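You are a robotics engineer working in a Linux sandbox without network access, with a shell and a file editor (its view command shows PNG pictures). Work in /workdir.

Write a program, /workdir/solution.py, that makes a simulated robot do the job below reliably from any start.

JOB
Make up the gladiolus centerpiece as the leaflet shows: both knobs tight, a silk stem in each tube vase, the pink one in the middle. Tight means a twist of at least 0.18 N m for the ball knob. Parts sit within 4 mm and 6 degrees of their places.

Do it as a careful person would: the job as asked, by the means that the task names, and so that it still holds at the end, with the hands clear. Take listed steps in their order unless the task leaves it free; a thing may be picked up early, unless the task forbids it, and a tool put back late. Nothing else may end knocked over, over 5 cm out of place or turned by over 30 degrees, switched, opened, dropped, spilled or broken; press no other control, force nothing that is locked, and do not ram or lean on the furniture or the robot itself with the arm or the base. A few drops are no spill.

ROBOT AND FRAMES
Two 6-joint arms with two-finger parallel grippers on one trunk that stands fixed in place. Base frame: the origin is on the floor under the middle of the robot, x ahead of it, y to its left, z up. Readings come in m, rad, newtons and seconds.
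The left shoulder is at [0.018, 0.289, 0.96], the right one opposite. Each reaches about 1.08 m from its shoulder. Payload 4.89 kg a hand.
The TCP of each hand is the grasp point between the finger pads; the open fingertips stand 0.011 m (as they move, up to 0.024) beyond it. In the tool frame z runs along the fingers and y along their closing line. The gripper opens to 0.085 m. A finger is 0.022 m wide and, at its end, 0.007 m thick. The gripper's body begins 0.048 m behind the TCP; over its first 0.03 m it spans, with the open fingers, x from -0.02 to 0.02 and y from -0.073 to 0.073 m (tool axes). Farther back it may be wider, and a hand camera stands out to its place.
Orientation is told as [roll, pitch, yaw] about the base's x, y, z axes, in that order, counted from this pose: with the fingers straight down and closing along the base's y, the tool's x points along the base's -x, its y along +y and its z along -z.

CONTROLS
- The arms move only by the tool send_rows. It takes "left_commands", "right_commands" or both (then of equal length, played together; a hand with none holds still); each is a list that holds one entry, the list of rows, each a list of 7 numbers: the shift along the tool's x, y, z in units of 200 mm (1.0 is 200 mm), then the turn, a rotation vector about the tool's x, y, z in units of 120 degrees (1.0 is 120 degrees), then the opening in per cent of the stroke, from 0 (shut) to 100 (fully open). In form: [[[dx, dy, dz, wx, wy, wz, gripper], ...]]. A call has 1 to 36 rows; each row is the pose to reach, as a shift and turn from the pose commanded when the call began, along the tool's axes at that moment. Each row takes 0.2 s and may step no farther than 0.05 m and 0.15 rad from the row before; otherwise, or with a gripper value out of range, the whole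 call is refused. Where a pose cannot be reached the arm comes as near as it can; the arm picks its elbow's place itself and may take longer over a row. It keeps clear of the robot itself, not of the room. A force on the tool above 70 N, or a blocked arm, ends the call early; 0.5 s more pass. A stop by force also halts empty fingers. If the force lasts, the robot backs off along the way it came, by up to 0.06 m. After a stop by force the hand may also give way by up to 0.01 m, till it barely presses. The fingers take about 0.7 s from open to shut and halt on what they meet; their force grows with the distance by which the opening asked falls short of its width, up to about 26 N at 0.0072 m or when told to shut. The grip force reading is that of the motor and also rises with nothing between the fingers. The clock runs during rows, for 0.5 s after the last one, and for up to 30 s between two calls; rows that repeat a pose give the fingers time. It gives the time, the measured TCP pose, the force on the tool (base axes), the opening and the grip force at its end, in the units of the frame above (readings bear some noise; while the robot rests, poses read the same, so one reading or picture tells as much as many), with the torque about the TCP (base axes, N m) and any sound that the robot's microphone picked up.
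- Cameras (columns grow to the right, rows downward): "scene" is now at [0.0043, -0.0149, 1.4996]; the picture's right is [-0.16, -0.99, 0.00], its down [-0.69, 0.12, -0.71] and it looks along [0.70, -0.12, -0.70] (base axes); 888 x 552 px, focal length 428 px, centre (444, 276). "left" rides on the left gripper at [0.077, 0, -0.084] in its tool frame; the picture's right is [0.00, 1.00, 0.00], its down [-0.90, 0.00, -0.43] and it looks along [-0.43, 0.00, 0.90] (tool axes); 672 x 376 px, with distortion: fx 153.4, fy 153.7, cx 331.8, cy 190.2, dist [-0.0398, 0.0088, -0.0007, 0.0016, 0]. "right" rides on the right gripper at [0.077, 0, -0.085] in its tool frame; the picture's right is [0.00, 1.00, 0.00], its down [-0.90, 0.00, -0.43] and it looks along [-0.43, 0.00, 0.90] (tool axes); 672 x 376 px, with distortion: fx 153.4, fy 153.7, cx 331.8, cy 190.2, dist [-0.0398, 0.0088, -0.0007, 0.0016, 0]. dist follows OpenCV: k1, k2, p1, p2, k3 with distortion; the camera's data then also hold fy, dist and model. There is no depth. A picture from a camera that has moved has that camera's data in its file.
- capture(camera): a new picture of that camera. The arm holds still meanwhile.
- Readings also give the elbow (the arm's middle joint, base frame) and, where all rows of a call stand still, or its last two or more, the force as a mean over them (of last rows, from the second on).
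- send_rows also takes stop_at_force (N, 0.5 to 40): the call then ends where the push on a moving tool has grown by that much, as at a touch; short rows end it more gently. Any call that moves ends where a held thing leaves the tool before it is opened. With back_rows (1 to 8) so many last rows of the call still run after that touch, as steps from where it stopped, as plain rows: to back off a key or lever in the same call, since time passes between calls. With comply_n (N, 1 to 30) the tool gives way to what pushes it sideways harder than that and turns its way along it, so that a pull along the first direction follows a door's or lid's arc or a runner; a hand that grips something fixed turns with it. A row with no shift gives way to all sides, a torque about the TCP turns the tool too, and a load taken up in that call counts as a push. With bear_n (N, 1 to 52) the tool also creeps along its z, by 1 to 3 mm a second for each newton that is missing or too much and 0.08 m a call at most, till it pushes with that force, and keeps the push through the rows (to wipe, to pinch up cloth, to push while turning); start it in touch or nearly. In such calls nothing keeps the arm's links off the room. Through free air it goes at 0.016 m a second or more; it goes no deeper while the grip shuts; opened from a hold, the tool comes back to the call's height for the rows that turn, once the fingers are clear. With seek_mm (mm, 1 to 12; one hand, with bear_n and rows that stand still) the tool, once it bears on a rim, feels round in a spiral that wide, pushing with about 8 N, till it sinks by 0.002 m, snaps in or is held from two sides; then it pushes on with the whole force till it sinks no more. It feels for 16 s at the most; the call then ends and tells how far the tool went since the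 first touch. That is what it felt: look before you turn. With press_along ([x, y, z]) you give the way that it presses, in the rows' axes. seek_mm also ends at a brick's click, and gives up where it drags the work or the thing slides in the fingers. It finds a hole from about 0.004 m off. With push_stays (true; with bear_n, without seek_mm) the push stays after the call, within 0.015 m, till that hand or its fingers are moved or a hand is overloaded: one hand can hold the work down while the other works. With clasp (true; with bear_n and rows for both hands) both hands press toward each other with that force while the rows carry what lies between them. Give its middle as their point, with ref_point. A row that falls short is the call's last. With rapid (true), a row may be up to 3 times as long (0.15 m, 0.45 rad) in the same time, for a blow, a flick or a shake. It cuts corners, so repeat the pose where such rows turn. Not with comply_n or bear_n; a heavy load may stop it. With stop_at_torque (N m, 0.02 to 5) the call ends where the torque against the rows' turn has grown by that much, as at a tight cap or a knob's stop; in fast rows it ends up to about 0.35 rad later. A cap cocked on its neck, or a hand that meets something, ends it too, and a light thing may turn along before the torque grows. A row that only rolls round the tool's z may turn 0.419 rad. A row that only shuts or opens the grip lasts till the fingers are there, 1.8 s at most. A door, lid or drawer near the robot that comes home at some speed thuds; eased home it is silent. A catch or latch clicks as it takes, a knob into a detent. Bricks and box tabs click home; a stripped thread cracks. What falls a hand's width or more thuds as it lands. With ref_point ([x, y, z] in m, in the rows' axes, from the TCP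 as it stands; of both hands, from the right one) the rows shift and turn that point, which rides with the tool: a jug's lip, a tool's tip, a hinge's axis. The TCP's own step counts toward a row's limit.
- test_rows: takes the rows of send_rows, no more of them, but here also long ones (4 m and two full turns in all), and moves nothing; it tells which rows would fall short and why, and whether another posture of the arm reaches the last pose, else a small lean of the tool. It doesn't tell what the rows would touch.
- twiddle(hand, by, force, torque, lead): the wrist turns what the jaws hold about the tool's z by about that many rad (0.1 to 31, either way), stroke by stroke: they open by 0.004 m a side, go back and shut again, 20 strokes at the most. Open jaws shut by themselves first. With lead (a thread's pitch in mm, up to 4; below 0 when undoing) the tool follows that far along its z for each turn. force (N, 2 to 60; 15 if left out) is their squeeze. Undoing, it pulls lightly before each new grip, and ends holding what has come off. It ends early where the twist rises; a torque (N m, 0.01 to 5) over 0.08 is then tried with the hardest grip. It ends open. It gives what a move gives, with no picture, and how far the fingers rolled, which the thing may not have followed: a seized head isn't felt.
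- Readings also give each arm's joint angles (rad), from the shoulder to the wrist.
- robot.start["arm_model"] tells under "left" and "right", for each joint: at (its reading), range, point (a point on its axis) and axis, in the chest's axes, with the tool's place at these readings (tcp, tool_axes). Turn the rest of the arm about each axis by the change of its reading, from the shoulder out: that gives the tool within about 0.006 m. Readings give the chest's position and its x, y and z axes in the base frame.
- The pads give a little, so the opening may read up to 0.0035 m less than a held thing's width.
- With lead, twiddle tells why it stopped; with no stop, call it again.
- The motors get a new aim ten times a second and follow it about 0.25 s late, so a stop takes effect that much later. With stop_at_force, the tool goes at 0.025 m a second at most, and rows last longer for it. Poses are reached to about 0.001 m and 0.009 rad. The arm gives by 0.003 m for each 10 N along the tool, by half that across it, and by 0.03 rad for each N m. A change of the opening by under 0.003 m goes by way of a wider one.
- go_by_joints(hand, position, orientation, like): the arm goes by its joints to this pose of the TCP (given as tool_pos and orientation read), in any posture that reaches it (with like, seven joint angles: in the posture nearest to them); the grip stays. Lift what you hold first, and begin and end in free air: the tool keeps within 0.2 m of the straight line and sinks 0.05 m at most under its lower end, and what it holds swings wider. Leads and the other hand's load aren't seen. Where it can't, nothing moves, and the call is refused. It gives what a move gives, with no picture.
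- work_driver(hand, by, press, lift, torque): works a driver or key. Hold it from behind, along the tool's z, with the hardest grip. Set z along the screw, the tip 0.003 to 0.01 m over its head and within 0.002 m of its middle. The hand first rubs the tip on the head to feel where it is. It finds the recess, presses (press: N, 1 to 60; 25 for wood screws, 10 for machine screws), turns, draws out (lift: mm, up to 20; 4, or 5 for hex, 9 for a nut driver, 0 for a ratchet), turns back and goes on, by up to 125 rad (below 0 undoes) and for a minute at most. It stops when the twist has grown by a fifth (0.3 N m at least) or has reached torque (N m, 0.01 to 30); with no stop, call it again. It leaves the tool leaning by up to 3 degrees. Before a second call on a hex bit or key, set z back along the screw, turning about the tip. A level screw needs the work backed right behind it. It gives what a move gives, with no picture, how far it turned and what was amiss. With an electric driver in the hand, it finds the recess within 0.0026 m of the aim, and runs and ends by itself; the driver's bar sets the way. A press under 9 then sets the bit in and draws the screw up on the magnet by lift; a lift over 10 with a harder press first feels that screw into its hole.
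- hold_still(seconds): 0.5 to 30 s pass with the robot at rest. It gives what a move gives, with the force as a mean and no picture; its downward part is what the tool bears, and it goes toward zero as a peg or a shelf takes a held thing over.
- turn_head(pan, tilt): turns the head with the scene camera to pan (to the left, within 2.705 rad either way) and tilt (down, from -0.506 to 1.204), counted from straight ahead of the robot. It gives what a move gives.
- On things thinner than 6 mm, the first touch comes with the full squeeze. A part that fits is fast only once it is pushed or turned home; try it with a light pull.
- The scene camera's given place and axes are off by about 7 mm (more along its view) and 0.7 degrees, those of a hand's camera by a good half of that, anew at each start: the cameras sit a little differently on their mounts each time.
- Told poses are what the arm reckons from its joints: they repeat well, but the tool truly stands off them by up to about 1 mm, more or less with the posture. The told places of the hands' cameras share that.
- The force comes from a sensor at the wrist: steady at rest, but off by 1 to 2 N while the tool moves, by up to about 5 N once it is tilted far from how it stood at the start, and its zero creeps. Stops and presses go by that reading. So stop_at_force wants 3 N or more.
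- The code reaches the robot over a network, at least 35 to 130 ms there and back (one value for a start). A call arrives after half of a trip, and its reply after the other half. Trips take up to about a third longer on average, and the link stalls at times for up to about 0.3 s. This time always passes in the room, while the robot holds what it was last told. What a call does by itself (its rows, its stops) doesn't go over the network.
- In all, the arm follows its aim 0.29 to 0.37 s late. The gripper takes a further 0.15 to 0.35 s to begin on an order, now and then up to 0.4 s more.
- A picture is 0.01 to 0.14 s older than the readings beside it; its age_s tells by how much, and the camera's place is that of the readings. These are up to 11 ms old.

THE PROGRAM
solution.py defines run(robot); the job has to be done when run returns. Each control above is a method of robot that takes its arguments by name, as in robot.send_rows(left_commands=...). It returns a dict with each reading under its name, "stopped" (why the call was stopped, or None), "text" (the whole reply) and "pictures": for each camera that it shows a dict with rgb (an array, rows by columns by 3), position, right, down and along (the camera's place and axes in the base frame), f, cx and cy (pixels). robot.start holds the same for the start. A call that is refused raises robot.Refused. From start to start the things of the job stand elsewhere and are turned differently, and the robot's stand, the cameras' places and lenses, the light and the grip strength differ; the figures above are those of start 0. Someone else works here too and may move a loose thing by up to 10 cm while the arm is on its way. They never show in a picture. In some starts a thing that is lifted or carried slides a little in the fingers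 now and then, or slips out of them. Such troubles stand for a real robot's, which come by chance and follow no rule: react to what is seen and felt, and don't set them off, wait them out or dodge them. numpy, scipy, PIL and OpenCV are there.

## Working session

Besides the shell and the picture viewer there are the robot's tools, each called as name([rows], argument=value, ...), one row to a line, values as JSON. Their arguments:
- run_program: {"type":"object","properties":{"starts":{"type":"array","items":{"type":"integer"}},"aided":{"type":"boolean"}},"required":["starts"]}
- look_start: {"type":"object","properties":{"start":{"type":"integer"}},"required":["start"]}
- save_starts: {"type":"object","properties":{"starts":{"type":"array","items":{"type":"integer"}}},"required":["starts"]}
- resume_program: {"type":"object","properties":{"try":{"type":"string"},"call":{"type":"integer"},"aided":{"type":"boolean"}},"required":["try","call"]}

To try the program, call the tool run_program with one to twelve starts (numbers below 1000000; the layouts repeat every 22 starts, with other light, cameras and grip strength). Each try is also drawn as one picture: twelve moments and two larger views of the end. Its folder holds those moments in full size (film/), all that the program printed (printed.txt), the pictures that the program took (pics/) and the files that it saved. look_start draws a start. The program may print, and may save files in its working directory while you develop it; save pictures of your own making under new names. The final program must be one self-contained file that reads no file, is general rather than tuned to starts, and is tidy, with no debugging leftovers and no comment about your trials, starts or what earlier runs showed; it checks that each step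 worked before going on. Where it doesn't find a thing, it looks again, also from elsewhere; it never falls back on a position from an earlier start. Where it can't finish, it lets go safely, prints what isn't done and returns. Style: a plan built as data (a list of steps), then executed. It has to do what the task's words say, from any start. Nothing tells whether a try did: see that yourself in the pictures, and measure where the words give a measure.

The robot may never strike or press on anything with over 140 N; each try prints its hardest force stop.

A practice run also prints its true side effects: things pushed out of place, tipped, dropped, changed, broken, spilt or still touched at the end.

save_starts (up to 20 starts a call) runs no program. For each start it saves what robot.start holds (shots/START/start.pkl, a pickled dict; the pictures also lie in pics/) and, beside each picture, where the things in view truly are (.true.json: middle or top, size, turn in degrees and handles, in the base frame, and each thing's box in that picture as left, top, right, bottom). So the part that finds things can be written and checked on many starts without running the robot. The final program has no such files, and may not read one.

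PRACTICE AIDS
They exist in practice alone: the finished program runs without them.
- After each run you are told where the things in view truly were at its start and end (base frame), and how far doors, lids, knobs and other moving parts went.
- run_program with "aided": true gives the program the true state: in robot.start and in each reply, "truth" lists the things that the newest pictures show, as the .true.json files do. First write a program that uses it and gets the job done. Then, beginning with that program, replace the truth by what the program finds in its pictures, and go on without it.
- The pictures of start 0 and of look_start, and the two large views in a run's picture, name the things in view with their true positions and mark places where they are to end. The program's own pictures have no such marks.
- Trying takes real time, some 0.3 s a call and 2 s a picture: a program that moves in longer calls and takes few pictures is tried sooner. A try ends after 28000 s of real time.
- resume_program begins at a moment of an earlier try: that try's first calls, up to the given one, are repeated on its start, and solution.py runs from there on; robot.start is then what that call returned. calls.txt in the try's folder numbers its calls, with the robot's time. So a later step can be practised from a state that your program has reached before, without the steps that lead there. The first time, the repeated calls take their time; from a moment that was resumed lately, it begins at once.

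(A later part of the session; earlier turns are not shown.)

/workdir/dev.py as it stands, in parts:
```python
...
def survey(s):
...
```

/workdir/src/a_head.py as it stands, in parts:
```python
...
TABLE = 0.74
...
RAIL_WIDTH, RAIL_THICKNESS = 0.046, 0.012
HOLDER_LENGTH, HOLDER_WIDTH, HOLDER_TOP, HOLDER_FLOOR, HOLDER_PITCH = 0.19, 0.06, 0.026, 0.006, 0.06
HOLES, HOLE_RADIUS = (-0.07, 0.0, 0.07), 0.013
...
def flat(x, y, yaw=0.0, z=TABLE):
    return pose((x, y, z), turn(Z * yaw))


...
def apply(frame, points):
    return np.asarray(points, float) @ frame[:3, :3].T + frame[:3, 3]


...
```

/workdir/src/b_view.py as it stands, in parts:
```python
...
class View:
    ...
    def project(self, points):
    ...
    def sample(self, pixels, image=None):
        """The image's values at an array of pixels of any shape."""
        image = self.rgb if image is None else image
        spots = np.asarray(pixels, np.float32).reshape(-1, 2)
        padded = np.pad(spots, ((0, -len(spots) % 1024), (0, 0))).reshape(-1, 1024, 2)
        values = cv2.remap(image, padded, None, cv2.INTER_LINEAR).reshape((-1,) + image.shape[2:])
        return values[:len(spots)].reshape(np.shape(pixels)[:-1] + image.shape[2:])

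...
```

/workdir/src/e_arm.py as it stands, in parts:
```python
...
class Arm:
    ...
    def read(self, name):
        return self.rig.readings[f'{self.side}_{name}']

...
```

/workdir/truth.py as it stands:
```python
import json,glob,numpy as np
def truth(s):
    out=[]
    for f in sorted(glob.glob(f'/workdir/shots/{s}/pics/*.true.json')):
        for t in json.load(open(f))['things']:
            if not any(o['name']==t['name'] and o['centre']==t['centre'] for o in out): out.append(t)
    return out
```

```bash
cd /workdir && for f in e1.py e2.py e3.py e9.py e11.py e12.py e13.py; do echo "#### $f"; cat $f; done
```

```text
#### e1.py
HELD={0:.01,1:.003,2:.005,3:.01,4:.05,5:.02}
def settle(A,goal,n=4):
    for k in range(n):
        A.move(goal,pace=0.01,rest=2)
        d=inverse(goal)@A.frame
        if norm(d[:3,3])<0.0004 and abs(turn_vector(d)[2])<0.003: break
        A.aim=blend(A.aim,A.frame,3)[1]
    return np.round(np.r_[d[:3,3],turn_vector(d)]*1000,1)
def run(robot):
    g=Rig(robot); L,R=g.L,g.R; g.verbose=False; R.opening=0
    held=np.array([[-0.999996, 0.002138, -0.001814, 0.000222], [0.002141, 0.999996, -0.002008, 0.000446], [0.00181, -0.002012, -0.999996, 0.023186], [0.0, 0.0, 0.0, 1.0]])
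    B=np.array([[0.712618, -0.701552, 0.0, 0.760718], [0.701552, 0.712618, 0.0, -0.172201], [0.0, 0.0, 1.0, 0.74], [0.0, 0.0, 0.0, 1.0]])
    for off in ([0,0,0],[.7,0,0],[0,.7,0],[0,0,6],[1.4,0,0],[0,-1.4,0],[0,0,-12],[2.2,0,0],[0,0,0]):
        T=B@flat(off[0]/1000,off[1]/1000,off[2]/1000,STUD_TOP+0.002)@inverse(held)
        e=settle(R,T)
        R.move(shifted(R.aim,-0.026*Z),pace=0.002,stop_at_force=10)
        d=inverse(B)@R.frame@held
        print(off,e,'->',np.round(d[:3,3]*1000,1),round(yaw_of(d)*1000,1),R.force,R.read('wrist_torque'))
        R.move(shifted(R.aim,(T[2,3]-R.aim[2,3]+0.002)*Z),pace=0.004)
#### e2.py
def run(robot):
    g=Rig(robot); L,R=g.L,g.R; g.verbose=False; R.opening=0.05; R.mount[:]=MOUNT1
    R.move(shifted(R.aim,0.03*Z))
    rf=flat(.7607,-.1722,np.radians(44.55),TABLE+COLLAR_TOP)
    r=adjust([Fit(rf,rail_outline,[R.look()],LOOSE)],(4,3,2,1.5)); show('rail',r); B=shifted(r.frame,-COLLAR_TOP*Z)
    for K,post,y0 in (((.703,.108),-0.118,0.5),((.769,.214),0.118,1.3)):
        kf=flat(*K)
        R.move(pose((K[0],K[1]-0.03,0.97),tool_axes(y0)),opening=0.045)
        if post>0: R.move(pose((K[0],K[1]-0.04,0.93),tool_axes(y0))); R.look(); break
        R.move(pose((K[0],K[1],0.82),tool_axes(y0)))
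        k=adjust([Fit(kf,knob_outline,[R.look()],{0:.01,1:.01})],(4,3,2,1.5)); show('knob',k)
        G=pose(k.frame[:3,3]+(KNOB_CENTRE+0.010)*Z,tool_axes(y0))
        print(settle(R,G)); R.grip(0); print(R.width)
        held=inverse(R.frame)@k.frame
        R.move(shifted(G,0.18*Z),pace=0.03)
        tgt=pose(apply(B,(post,0,STUD_TOP+0.002)))
        R.move(shifted(tgt@inverse(held),0.03*Z)); 
        v=R.look(); h=adjust([Fit(v.tool@held,knob_outline,[v],{0:.003,1:.003,2:.001})],(4,3,2,1.5)); show('held',h); print((inverse(v.tool)@h.frame)[:3,3],held[:3,3])
        print(settle(R,tgt@inverse(held)))
        g.verbose=True
        R.move(shifted(R.aim,-0.012*Z),pace=0.001,stop_at_force=4)
        print('knob at',apply(inverse(B)@R.frame@held,(0,0,0)))
        R.look()
        for i in range(4):
            o=g.call('twiddle',hand='right',by=31,force=15,torque=0.25,lead=1.0); print(o['text'][:600] if i==0 else '')
            if 'rose' in o['text'] or 'twist' in o['text']: break
        R.aim=R.frame; R.opening=0.045; R.look()
        R.move(shifted(R.aim,0.06*Z)); R.look()
        break
#### e3.py
def run(robot):
    g=Rig(robot); L,R=g.L,g.R; R.opening=0; g.verbose=False
    R.move(shifted(R.aim,-0.005*Z),pace=0.001)
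    for k in range(45):
        R.move(R.aim@nudge(np.array([0,0,0,0,0,0.02])),rest=2)
        print(round(0.02*k+.02,2),R.read('orientation')[2],R.read('wrist_torque')[2],R.force[2],R.width,g.readings.get('sound'),end=' | ')
    R.move(R.frame); R.grip(0.045)
    R.move(shifted(R.aim,0.06*Z))
#### e9.py
def run(robot):
    g=Rig(robot); L,R=g.L,g.R; g.verbose=False; R.opening=0.045; R.mount[:]=MOUNT1
    R.move(pose((.76,-.17,0.96),tool_axes(0.77)))
    rf=flat(.7607,-.1735,np.radians(44),TABLE+COLLAR_TOP)
    V=[R.look()]
    R.move(pose((.74,-.15,0.96),tool_axes(-0.6))); V.append(R.look())
    r=adjust([Fit(rf,rail_outline,V,LOOSE)],(5,4,3,2,1.5)); show('rail',r); B=shifted(r.frame,-COLLAR_TOP*Z)
    rng=np.random.default_rng(0)
    for K,hole,y0,pitch in (((.975,.004),0.07,0.4,0.7),((.674,.214),0.0,0.8,0.0),((.827,.229),-0.07,0.7,0.5)):
        ax=tool_axes(y0,pitch)
        def grasp(tf): return pose(tf[:3,3]+(TUBE_LENGTH-0.012)*Z-0.005*ax[:,2],ax)
        tf=flat(*K); G=grasp(tf)
        R.move(shifted(G,0.09*Z-0.04*heading(y0)),opening=0.05); V=[R.look()]
        R.move(shifted(G,0.045*Z)); V.append(R.look())
        k=adjust([Fit(tf,tube_outline,V,{0:.01,1:.01})],(5,4,3,2,1.5)); show('tube',k)
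        G=grasp(k.frame); print(settle(R,G)); R.grip(0); print(R.width,R.force)
        held=inverse(R.frame)@k.frame
        R.move(shifted(G,0.06*Z),shifted(G,0.2*Z-0.06*heading(y0)),pace=0.03)
        tgt=pose(apply(B,(hole,0,RAIL_TOP+0.004)))
        R.move(shifted(tgt@inverse(held),0.06*Z),shifted(tgt@inverse(held),0.03*Z)); 
        def at(): return np.round(1000*apply(inverse(B)@R.frame@held,(0,0,0)),1)
        v=R.look(); h=adjust([Fit(v.tool@held,tube_outline,[v],{0:.002,1:.002,2:.003,3:.03,4:.03})],(4,3,2,1.5)); show('held',h); print((v.tool@held)[:3,3])
        held=inverse(v.tool)@h.frame
        def restand(v):
            v.hide(apply(v.tool@held,corners((-.013,.013),(-.013,.013),(0,.145))),1)
            r=adjust([Fit(shifted(B,COLLAR_TOP*Z),rail_outline,[v],{0:.003,1:.003,5:.02})],(4,3,2,1.5)); show('rail',r); return shifted(r.frame,-COLLAR_TOP*Z)
        B=restand(v); tgt=pose(apply(B,(hole,0,RAIL_TOP+0.004)))
        print(settle(R,tgt@inverse(held)))
        def lower(goal,pivot):
            for n in range(5):
                z=at()[2]/1000
                s=R.move(shifted(R.aim,(goal-z)*Z),pace=0.004,stop_at_force=6); print('  down',at(),s)
                if not s or at()[2]<17: return
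                top=shifted(R.aim,0.0015*Z); ph=rng.uniform(0,7); P=pose(apply(B,(hole,0,RAIL_TOP-0.006)))
                def sway(d): return P@pose(axes=turn(np.cross(d,Z)/0.09))@inverse(P) if pivot else pose(d)
                rows=[top]*2+[sway(0.002*heading(ph+2.5*(i//2)))@shifted(top,-0.00018*i*Z) for i in range(32)]+[shifted(top,-0.0065*Z)]*2
                s=R.send(rows,stop_at_force=8); print('  wobble',at(),s)
                if s: R.move(top)
        lower(0.098,False)
        v=R.look(); B=restand(v)
        now=v.tool@held; gp=apply(now,(0,0,TUBE_LENGTH-0.012)); hp=apply(B,(hole,0,RAIL_TOP-0.006)); ax2=unit(gp-hp)
        now2=along(gp-ax2*(TUBE_LENGTH-0.012),ax2); print('  tilt',np.round(ax2,4),'was',np.round(now[:3,2],4))
        held=inverse(v.tool)@now2
        print(settle(R,pose(apply(B,(hole,0,0.098)))@inverse(held)))
        lower(0.0,True)
        R.look()
        R.grip(0.04); R.move(shifted(R.aim,0.06*Z)); R.look()
        R.move(shifted(R.aim,0.05*Z-0.05*X))
#### e11.py
def run(robot):
    g=Rig(robot); L,R=g.L,g.R; g.verbose=False; R.opening=0.03; R.mount[:]=MOUNT1
    B=flat(.7606,-.174,np.radians(43.9))
    for c,hole in (((.816,-.41),0.07),((.839,-.558),0.0),((.827,-.484),-0.07)):
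        S=flat(*c,np.radians(9),.777)@pose((-.179,0,0),turn(Y*np.pi/2))
        al=-0.3
        def grasp(S):
            ax=tool_axes(np.arctan2(S[1,2],S[0,2]),al); return pose(apply(S,(0,0,0.135))-0.008*ax[:,2],ax)
        G=grasp(S)
        R.move(shifted(G,0.3*Z-0.1*X),shifted(G,0.1*Z),opening=0.03); V=[R.look()]
        R.move(shifted(G,0.045*Z)); V.append(R.look())
        k=adjust([Fit(S,stem_outline,V,{1:.005,2:.01,3:.05})],(5,4,3,2,1.5)); show('stem',k); S=k.frame; print(S[:3,2])
        G=grasp(S); print(settle(R,G)); R.grip(0); print(R.width,R.force)
        held=inverse(R.frame)@S
        R.move(shifted(G,0.08*Z),pace=0.02); print(R.force)
        v=R.look(); h=adjust([Fit(v.tool@held,stem_outline,[v],{0:.002,1:.002,2:.003,3:.02,4:.02})],(4,3,2,1.5)); print('in hand',np.round(1000*(inverse(v.tool@held)@h.frame)[:3,3],1),h.support,h.agreement)
        up=tool_axes(-0.26,np.pi/2+al)
        foot=apply(B,(hole,0,0.157+0.015))
        T=pose(foot-up@held[:3,3],up)
        print('slack',R.posture(T)[0],R.posture(shifted(T,-0.14*Z))[2])
        R.move(pose((.72,-.42,1.08),tool_axes(-0.26,np.pi/2+al)),shifted(T,0.02*Z+0.06*heading(-0.8)),shifted(T,0.01*Z)); 
        v=R.look(); h=adjust([Fit(v.tool@held,stem_outline,[v],{0:.002,1:.002,2:.003,3:.02,4:.02})],(4,3,2,1.5)); print('in hand',np.round(1000*(inverse(v.tool@held)@h.frame)[:3,3],1),h.support,h.agreement)
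        settle(R,T)
        s=R.move(shifted(T,-0.045*Z),pace=0.004,stop_at_force=4); R.look(); print(s,R.force)
        s=s or R.move(shifted(T,-0.135*Z),pace=0.004,stop_at_force=4); R.look(); print(s,R.force,apply(inverse(B)@R.frame@held,(0,0,0)))
        R.grip(0.03); R.look()
        R.move(shifted(R.aim,-0.07*R.aim[:3,2])); R.look()
        R.move(pose((.62,-.35,1.08),tool_axes(0,0.6)))
#### e12.py
def run(robot):
    g=Rig(robot); L,R=g.L,g.R; g.verbose=False; R.opening=0.044; R.mount[:]=MOUNT1
    L.move(pose((.45,.6,1.15),tool_axes()))
    B=flat(.7606,-.173,np.radians(44)); y=yaw_of(B)
    def grasp(B): return B@pose((0,-.0255,BASE_TOP-0.011+fingertip(.044)),tool_axes(0))
    G=grasp(B)
    R.move(shifted(G,0.17*Z)); V=[R.look()]
    R.move(shifted(G,0.03*Z)); V.append(R.look())
    k=adjust([Fit(B,base_outline,V,LOOSE)],(5,4,3,2,1.5)); show('base',k); B=k.frame; G=grasp(B)
    print(settle(R,shifted(G,0.015*Z))); g.verbose=True
    R.move(G,pace=0.003,stop_at_force=5); R.grip(0); R.look()
    g.call('hold_still',seconds=1)
    R.move(shifted(G,0.012*Z),pace=0.004); g.call('hold_still',seconds=1); R.look()
    B2=flat(.68,-.16,np.radians(80)); G2=grasp(B2)
    R.move(shifted(G2,0.012*Z),pace=0.01,swing=0.06); R.look()
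    R.move(shifted(G2,0.001*Z),pace=0.003,stop_at_force=6); R.grip(0.044); R.move(shifted(G2,0.05*Z),pace=0.01)
    k=adjust([Fit(B2,base_outline,[R.look()],LOOSE)],(5,4,3,2,1.5)); show('base',k)
    R.move(shifted(G2,0.2*Z))
#### e13.py
def run(robot):
    g=Rig(robot); L,R=g.L,g.R; g.verbose=False; D=[]
    def cap(c):
        o=robot.capture(camera=c); D.append(dict(cam=c,pic=o['pictures'][c],truth=o.get('truth'),width=(L if c=='left' else R).width))
    L.move(pose((.45,.6,1.15),tool_axes()),opening=0.0); R.move(pose((.45,-.65,1.15),tool_axes()),opening=0.0)
    g.call('turn_head',pan=-0.1,tilt=0.72); cap('scene')
    R.move(pose((.72,-.36,1.06),tool_axes(0,0.4))); cap('right')
    R.move(pose((.72,-.08,1.06),tool_axes(0.2,0.4))); cap('right')
    R.move(pose((.45,-.65,1.15),tool_axes()))
    L.move(pose((.72,.2,1.06),tool_axes(0,0.4))); cap('left')
    pickle.dump(dict(D=D,start={k:v for k,v in robot.start.items() if k!='pictures'}),open('survey.pkl','wb'))
```

View /workdir/start0/pics/000_scene.png

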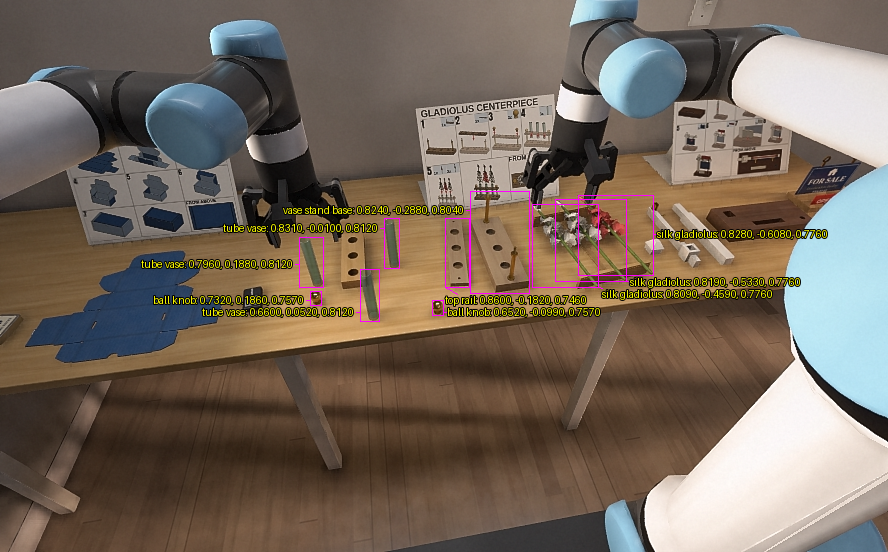

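```bash
cd /workdir && cat > t6.py <<'E'
import sys
exec(open('dev.py').read())
for s in map(int,sys.argv[1:]):
    V,T,st=survey(s)
    a=np.clip(V[0].rgb,0,255).astype(np.uint8)[:,:,::-1]
    a=cv2.resize(a[100:420,100:800],None,fx=1344/700,fy=376/320*1.4,interpolation=cv2.INTER_CUBIC)
    b=[np.clip(v.rgb,0,255).astype(np.uint8)[:,:,::-1] for v in V[1:]]
    im=np.vstack([a,np.hstack([b[2],b[1]])])
    cv2.imwrite(f'v/s{s}.png',im)
    print(s,[(t['name'],t['centre'],t['size'],t.get('turn')) for t in T])
E
python3 t6.py 3 20; python3 -c "
exec(open('dev.py').read())
V,T,st=survey(3); print(T[:2]); print(st.keys()); print(st['arm_model']['right'])"
```

```text
3 [('vase stand base', [0.869, -0.225, 0.804], [0.27, 0.085, 0.128], None), ('top rail', [0.65, 0.059, 0.746], [0.27, 0.046, 0.012], None), ('tube vase', [0.906, -0.037, 0.818], [0.025, 0.025, 0.145], None), ('silk gladiolus', [0.805, -0.525, 0.776], [0.068, 0.064, 0.358], None), ('tube vase', [0.877, 0.15, 0.812], [0.025, 0.025, 0.145], None), ('silk gladiolus', [0.802, -0.6, 0.776], [0.068, 0.064, 0.358], None), ('tube vase', [0.826, 0.156, 0.812], [0.025, 0.025, 0.145], None), ('silk gladiolus', [0.809, -0.45, 0.776], [0.068, 0.064, 0.358], None), ('ball knob', [0.787, 0.077, 0.757], [0.026, 0.026, 0.033], None), ('ball knob', [0.835, -0.115, 0.757], [0.026, 0.026, 0.033], None), ('stem rest', [0.797, -0.525, 0.759], [0.198, 0.27, 0.039], None), ('tube holder', [0.97, -0.025, 0.753], [0.06, 0.19, 0.026], None), ('garage door remote', [0.76, 0.34, 0.748], [0.072, 0.044, 0.016], None)]
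20 [('vase stand base', [0.801, -0.082, 0.804], [0.27, 0.085, 0.128], None), ('top rail', [1.008, 0.137, 0.746], [0.27, 0.046, 0.012], None), ('tube vase', [0.647, 0.072, 0.812], [0.025, 0.025, 0.145], None), ('silk gladiolus', [0.8, -0.438, 0.776], [0.068, 0.064, 0.358], None), ('tube vase', [0.645, 0.308, 0.812], [0.025, 0.025, 0.145], None), ('silk gladiolus', [0.799, -0.513, 0.776], [0.068, 0.064, 0.358], None), ('tube vase', [0.957, -0.091, 0.812], [0.025, 0.025, 0.145], None), ('silk gladiolus', [0.802, -0.363, 0.776], [0.068, 0.064, 0.358], None), ('ball knob', [0.721, 0.151, 0.757], [0.026, 0.026, 0.033], None), ('ball knob', [0.75, 0.098, 0.757], [0.026, 0.026, 0.033], None), ('stem rest', [0.792, -0.438, 0.759], [0.198, 0.27, 0.039], None), ('post cap', [0.77, -0.61, 0.758], [0.036, 0.036, 0.036], None), ('tube holder', [0.86, 0.195, 0.753], [0.06, 0.19, 0.026], None), ('garage door remote', [0.76, 0.44, 0.748], [0.072, 0.044, 0.016], None)]
[{'name': 'vase stand base', 'centre': [0.869, -0.225, 0.804], 'size': [0.27, 0.085, 0.128], 'yaw': -11.0, 'tilt': 0, 'foot_top_z': [0.74, 0.868]}, {'name': 'top rail', 'centre': [0.65, 0.059, 0.746], 'size': [0.27, 0.046, 0.012], 'yaw': 95.0, 'tilt': 0, 'foot_top_z': [0.74, 0.752]}]
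dict_keys(['stopped', 'text', 'time', 'left_tool_pos', 'left_orientation', 'left_force', 'left_wrist_torque', 'left_grip_width', 'left_grip_force', 'left_joint angles', 'left_elbow', 'right_tool_pos', 'right_orientation', 'right_force', 'right_wrist_torque', 'right_grip_width', 'right_grip_force', 'right_joint angles', 'right_elbow', 'chest position', 'chest axes', 'head pan, tilt', 'truth', 'arm_model'])
{'at': [-0.01868, 0.07418, 0.0, 1.82945, 1.90293, 1.5708, -0.01815], 'range': [[-2.96706, 2.96706], [-1.65806, 1.95477], [0.0, 0.0], [0.03491, 2.86234], [-1.15192, 4.76475], [-2.96706, 2.96706], [-3.05433, 3.05433]], 'point': [[0.06, -0.42, 0.0], [0.0626, -0.282, 0.0], [0.0626, -0.282, 0.0], [0.0916, -0.4136, 0.4238], [0.462, -0.4205, 0.2958], [0.4644, -0.2935, 0.2958], [0.5643, -0.2954, 0.1957]], 'axis': [[0.0, 0.0, 1.0], [0.0186, 0.9998, 0.0], [0.0, 0.0, 0.0], [0.0186, 0.9998, 0.0], [-0.0186, -0.9998, 0.0], [-0.9998, 0.0186, 0.0005], [-0.0005, 0.0, -1.0]], 'slides': [False, False, False, False, False, False, False], 'tcp': [0.5643, -0.2954, 0.0537], 'tool_axes': [[-1.0, 0.0005, 0.0005], [0.0005, 1.0, 0.0], [-0.0005, 0.0, -1.0]]}
```

View /workdir/v/s3.png

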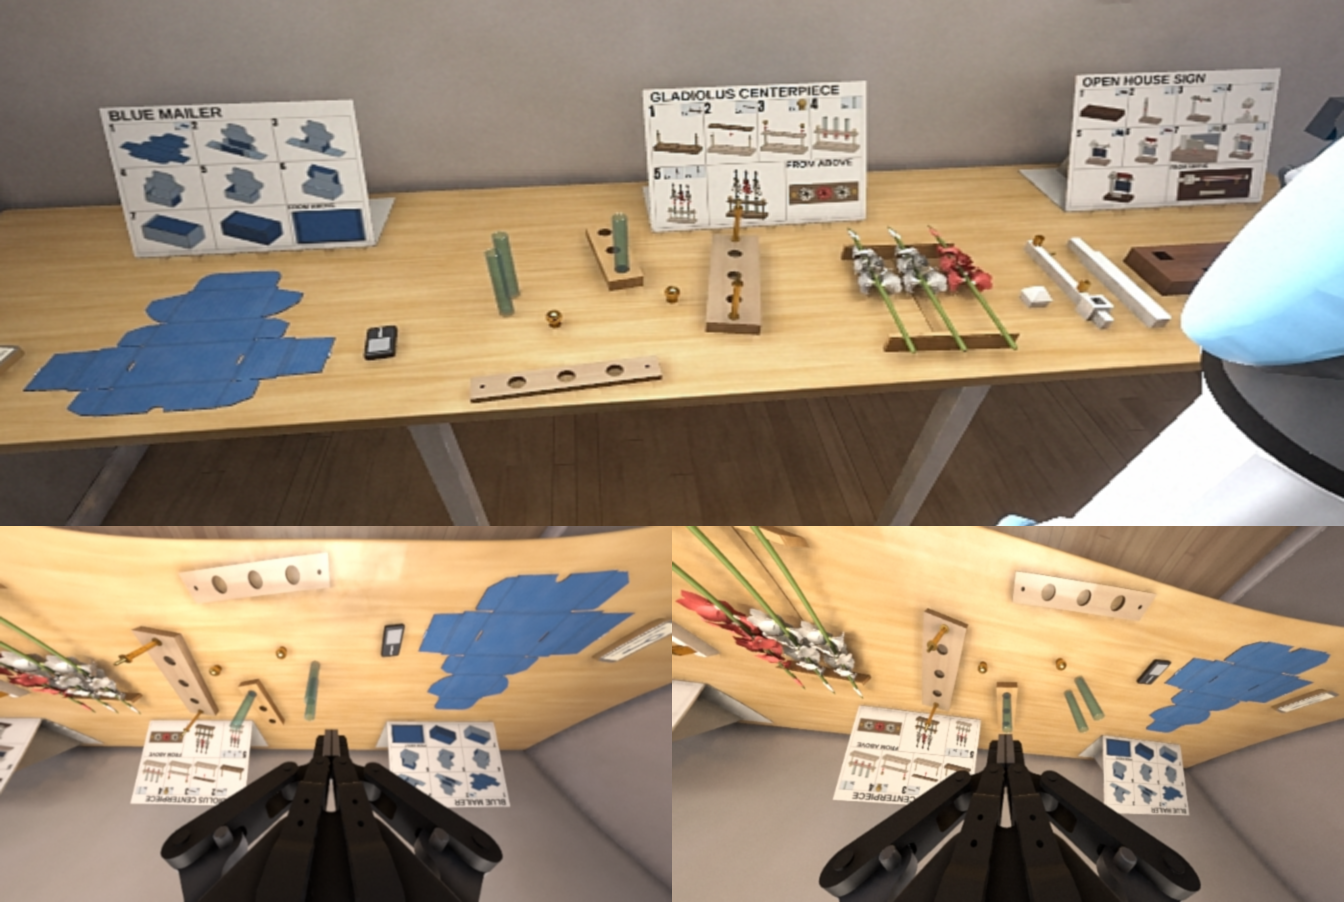

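View /workdir/v/s20.png

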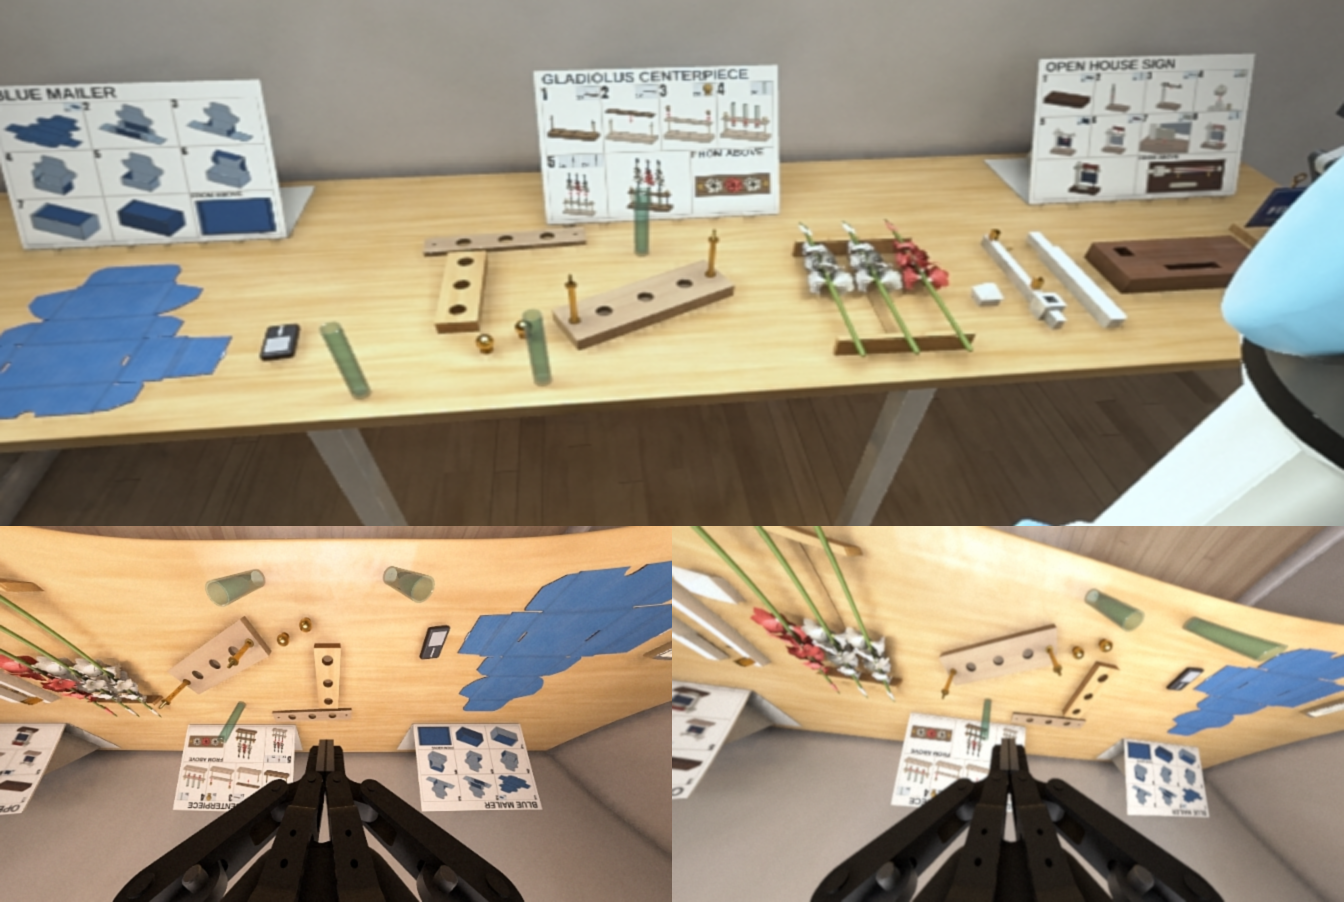

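```bash
cd /workdir && sed -i 's/0.19, 0.06, 0.026, 0.006, 0.06$/0.19, 0.06, 0.026, 0.006, 0.065/' src/a_head.py && cat > t7.py <<'E'
exec(open('dev.py').read())
tiles=[]
for s in range(22):
    V,T,st=survey(s)
    im=np.full((200,380,3),255,np.uint8)
    P=lambda p:(int((0.6-p[1])*280),int((1.22-p[0])*280))
    cv2.line(im,P((.603,.6)),P((.603,-.8)),(0,0,0))
    for sy in (1,-1): cv2.circle(im,P((.06,.42*sy)),int(.91*280),(200,200,255))
    for t in T:
        c=np.array(t['centre']); n=t['name']
        if n in('ball knob','tube vase'): cv2.circle(im,P(c),4,(0,160,220) if n=='ball knob' else (0,160,0),-1)
        else:
            sz=t['size']; yaw=np.radians(t['yaw'])
            if n=='silk gladiolus':
                continue
            q=apply(flat(c[0],c[1],yaw),[(a*sz[0]/2,b*sz[1]/2,0) for a,b in((1,1),(1,-1),(-1,-1),(-1,1))])
            cv2.polylines(im,[np.array([P(p) for p in q])],True,{'vase stand base':(0,0,200),'top rail':(200,0,0)}.get(n,(90,90,90)))
    cv2.putText(im,str(s),(5,20),0,.6,(0,0,0),2); cv2.rectangle(im,(0,0),(379,199),(0,0,0))
    tiles.append(im)
tiles+=[tiles[0]*0]*2
cv2.imwrite('v/maps.png',np.vstack([np.hstack(tiles[i:i+4]) for i in range(0,24,4)]))
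E
python3 t7.py
```

```text
(no output)
```

View /workdir/v/maps.png

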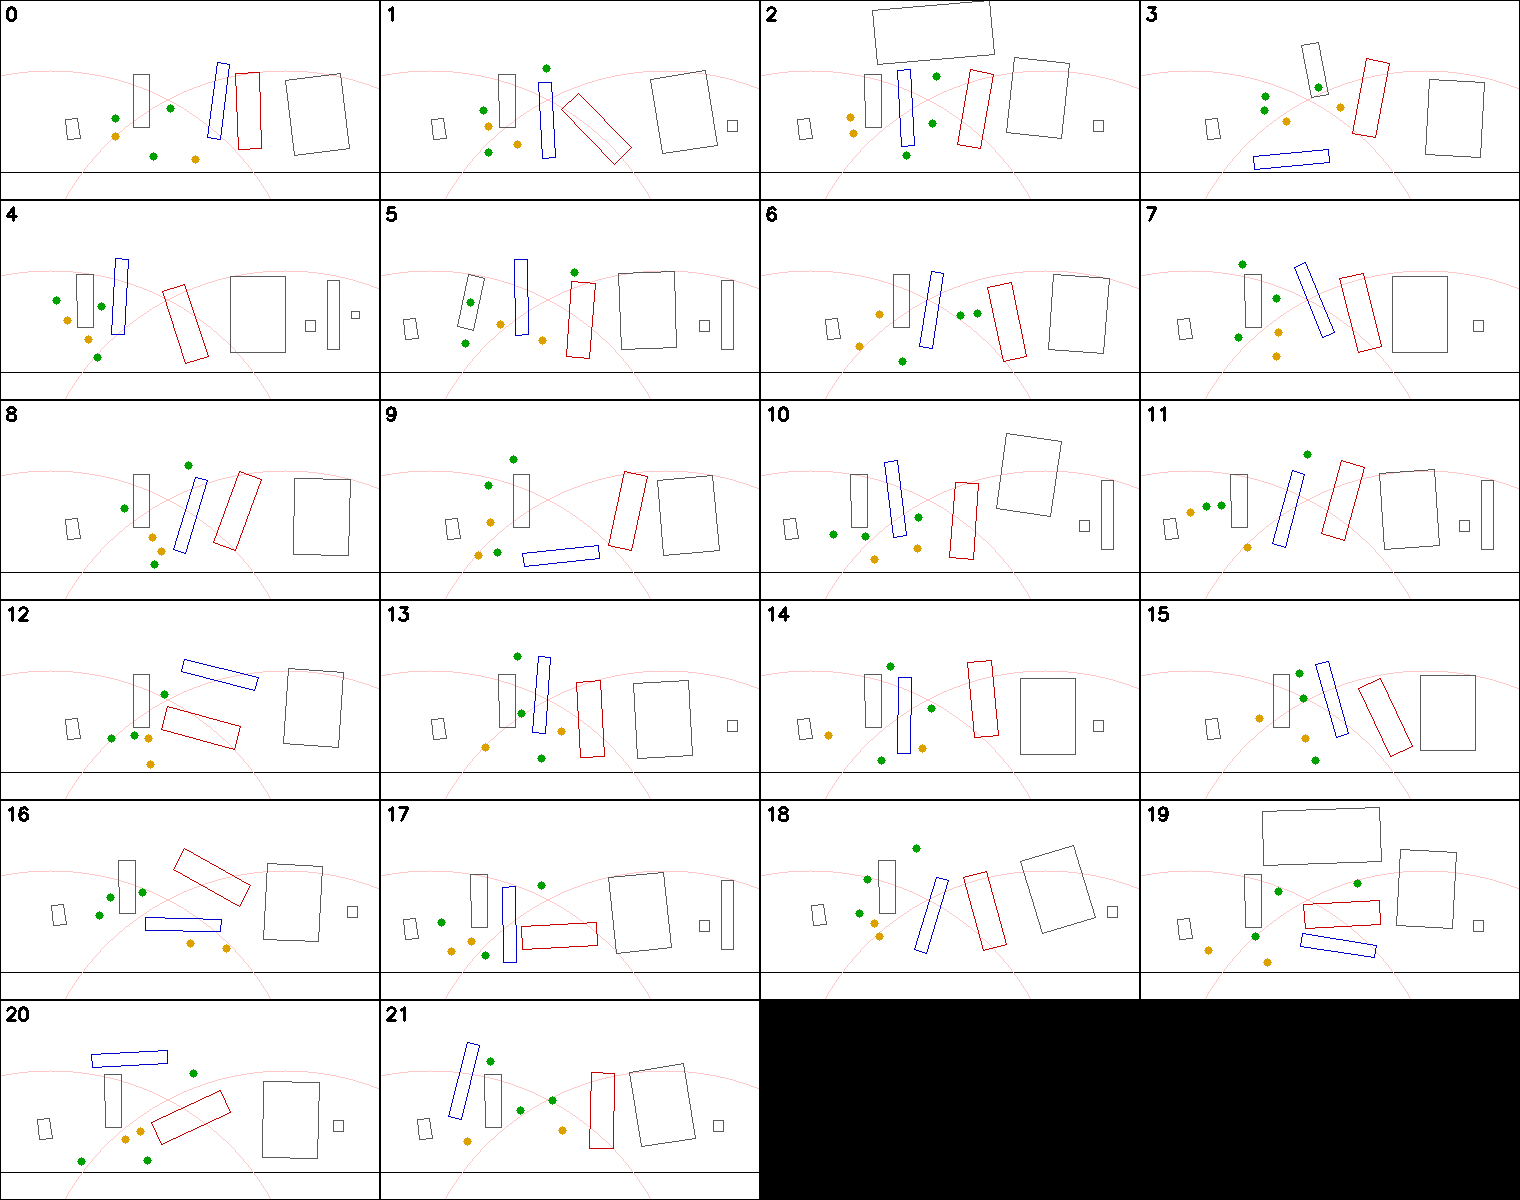

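```bash
cd /workdir && cat > t8.py <<'E'
exec(open('dev.py').read())
for s in range(40):
    pass
from truth import truth
seen=set()
for s in range(22):
    for t in truth(s)+survey(s)[1]:
        if 'leaf' in t['name'] or 'sheet' in t['name'] or 'instr' in t['name']: print(s,t)
        seen.add(t['name'])
print(seen)
E
python3 t8.py | head -30
cat > t9.py <<'E'
exec(open('dev.py').read())
import sys
tiles=[]
for s in (3,20,7,13):
    V,T,st=survey(s)
    xs=np.arange(1.25,.55,-.003); ys=np.arange(.6,-.75,-.003)
    g=np.stack(np.broadcast_arrays(xs[:,None],ys[None],TABLE+.012),-1)
    v=V[0]; c=v.sample(v.project(g)); L=np.log(c+8)
    def hat(m,size,level):
        k=int(size/.003)|1
        return np.clip(cv2.morphologyEx((L@np.array(m,np.float32)),cv2.MORPH_TOPHAT,np.ones((k,k),np.uint8))/level,0,1)*255
    row=[c[:,:,::-1],np.dstack([hat((-1,0,1),.11,.3),hat((-1,1,0),.045,.2),hat((0,0,-1),.045,.8)]),np.dstack([hat((-1/3,)*3,.036,.5)]*3)]
    tiles.append(np.hstack(row))
cv2.imwrite('v/a.png',np.vstack(tiles).astype(np.uint8))
E
python3 t9.py
```

```text
2 {'name': 'leaflet', 'centre': [1.104, -0.02, 0.873], 'size': [0.42, 0.193, 0.265], 'yaw': -85.0, 'tilt': 0, 'foot_top_z': [0.74, 1.005]}
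19 {'name': 'leaflet', 'centre': [1.089, -0.049, 0.873], 'size': [0.42, 0.193, 0.265], 'yaw': -88.0, 'tilt': 0, 'foot_top_z': [0.74, 1.005]}
{'garage door remote', 'blue mailer right front ear', 'vase stand base', 'stem rest', 'blue mailer right wall top', 'silk gladiolus', 'top rail', 'tube vase', 'leaflet', 'post cap', 'sign post', 'blue mailer right inner wall', 'sign arm', 'tube holder', 'ball knob', 'blue mailer right outer wall'}
```

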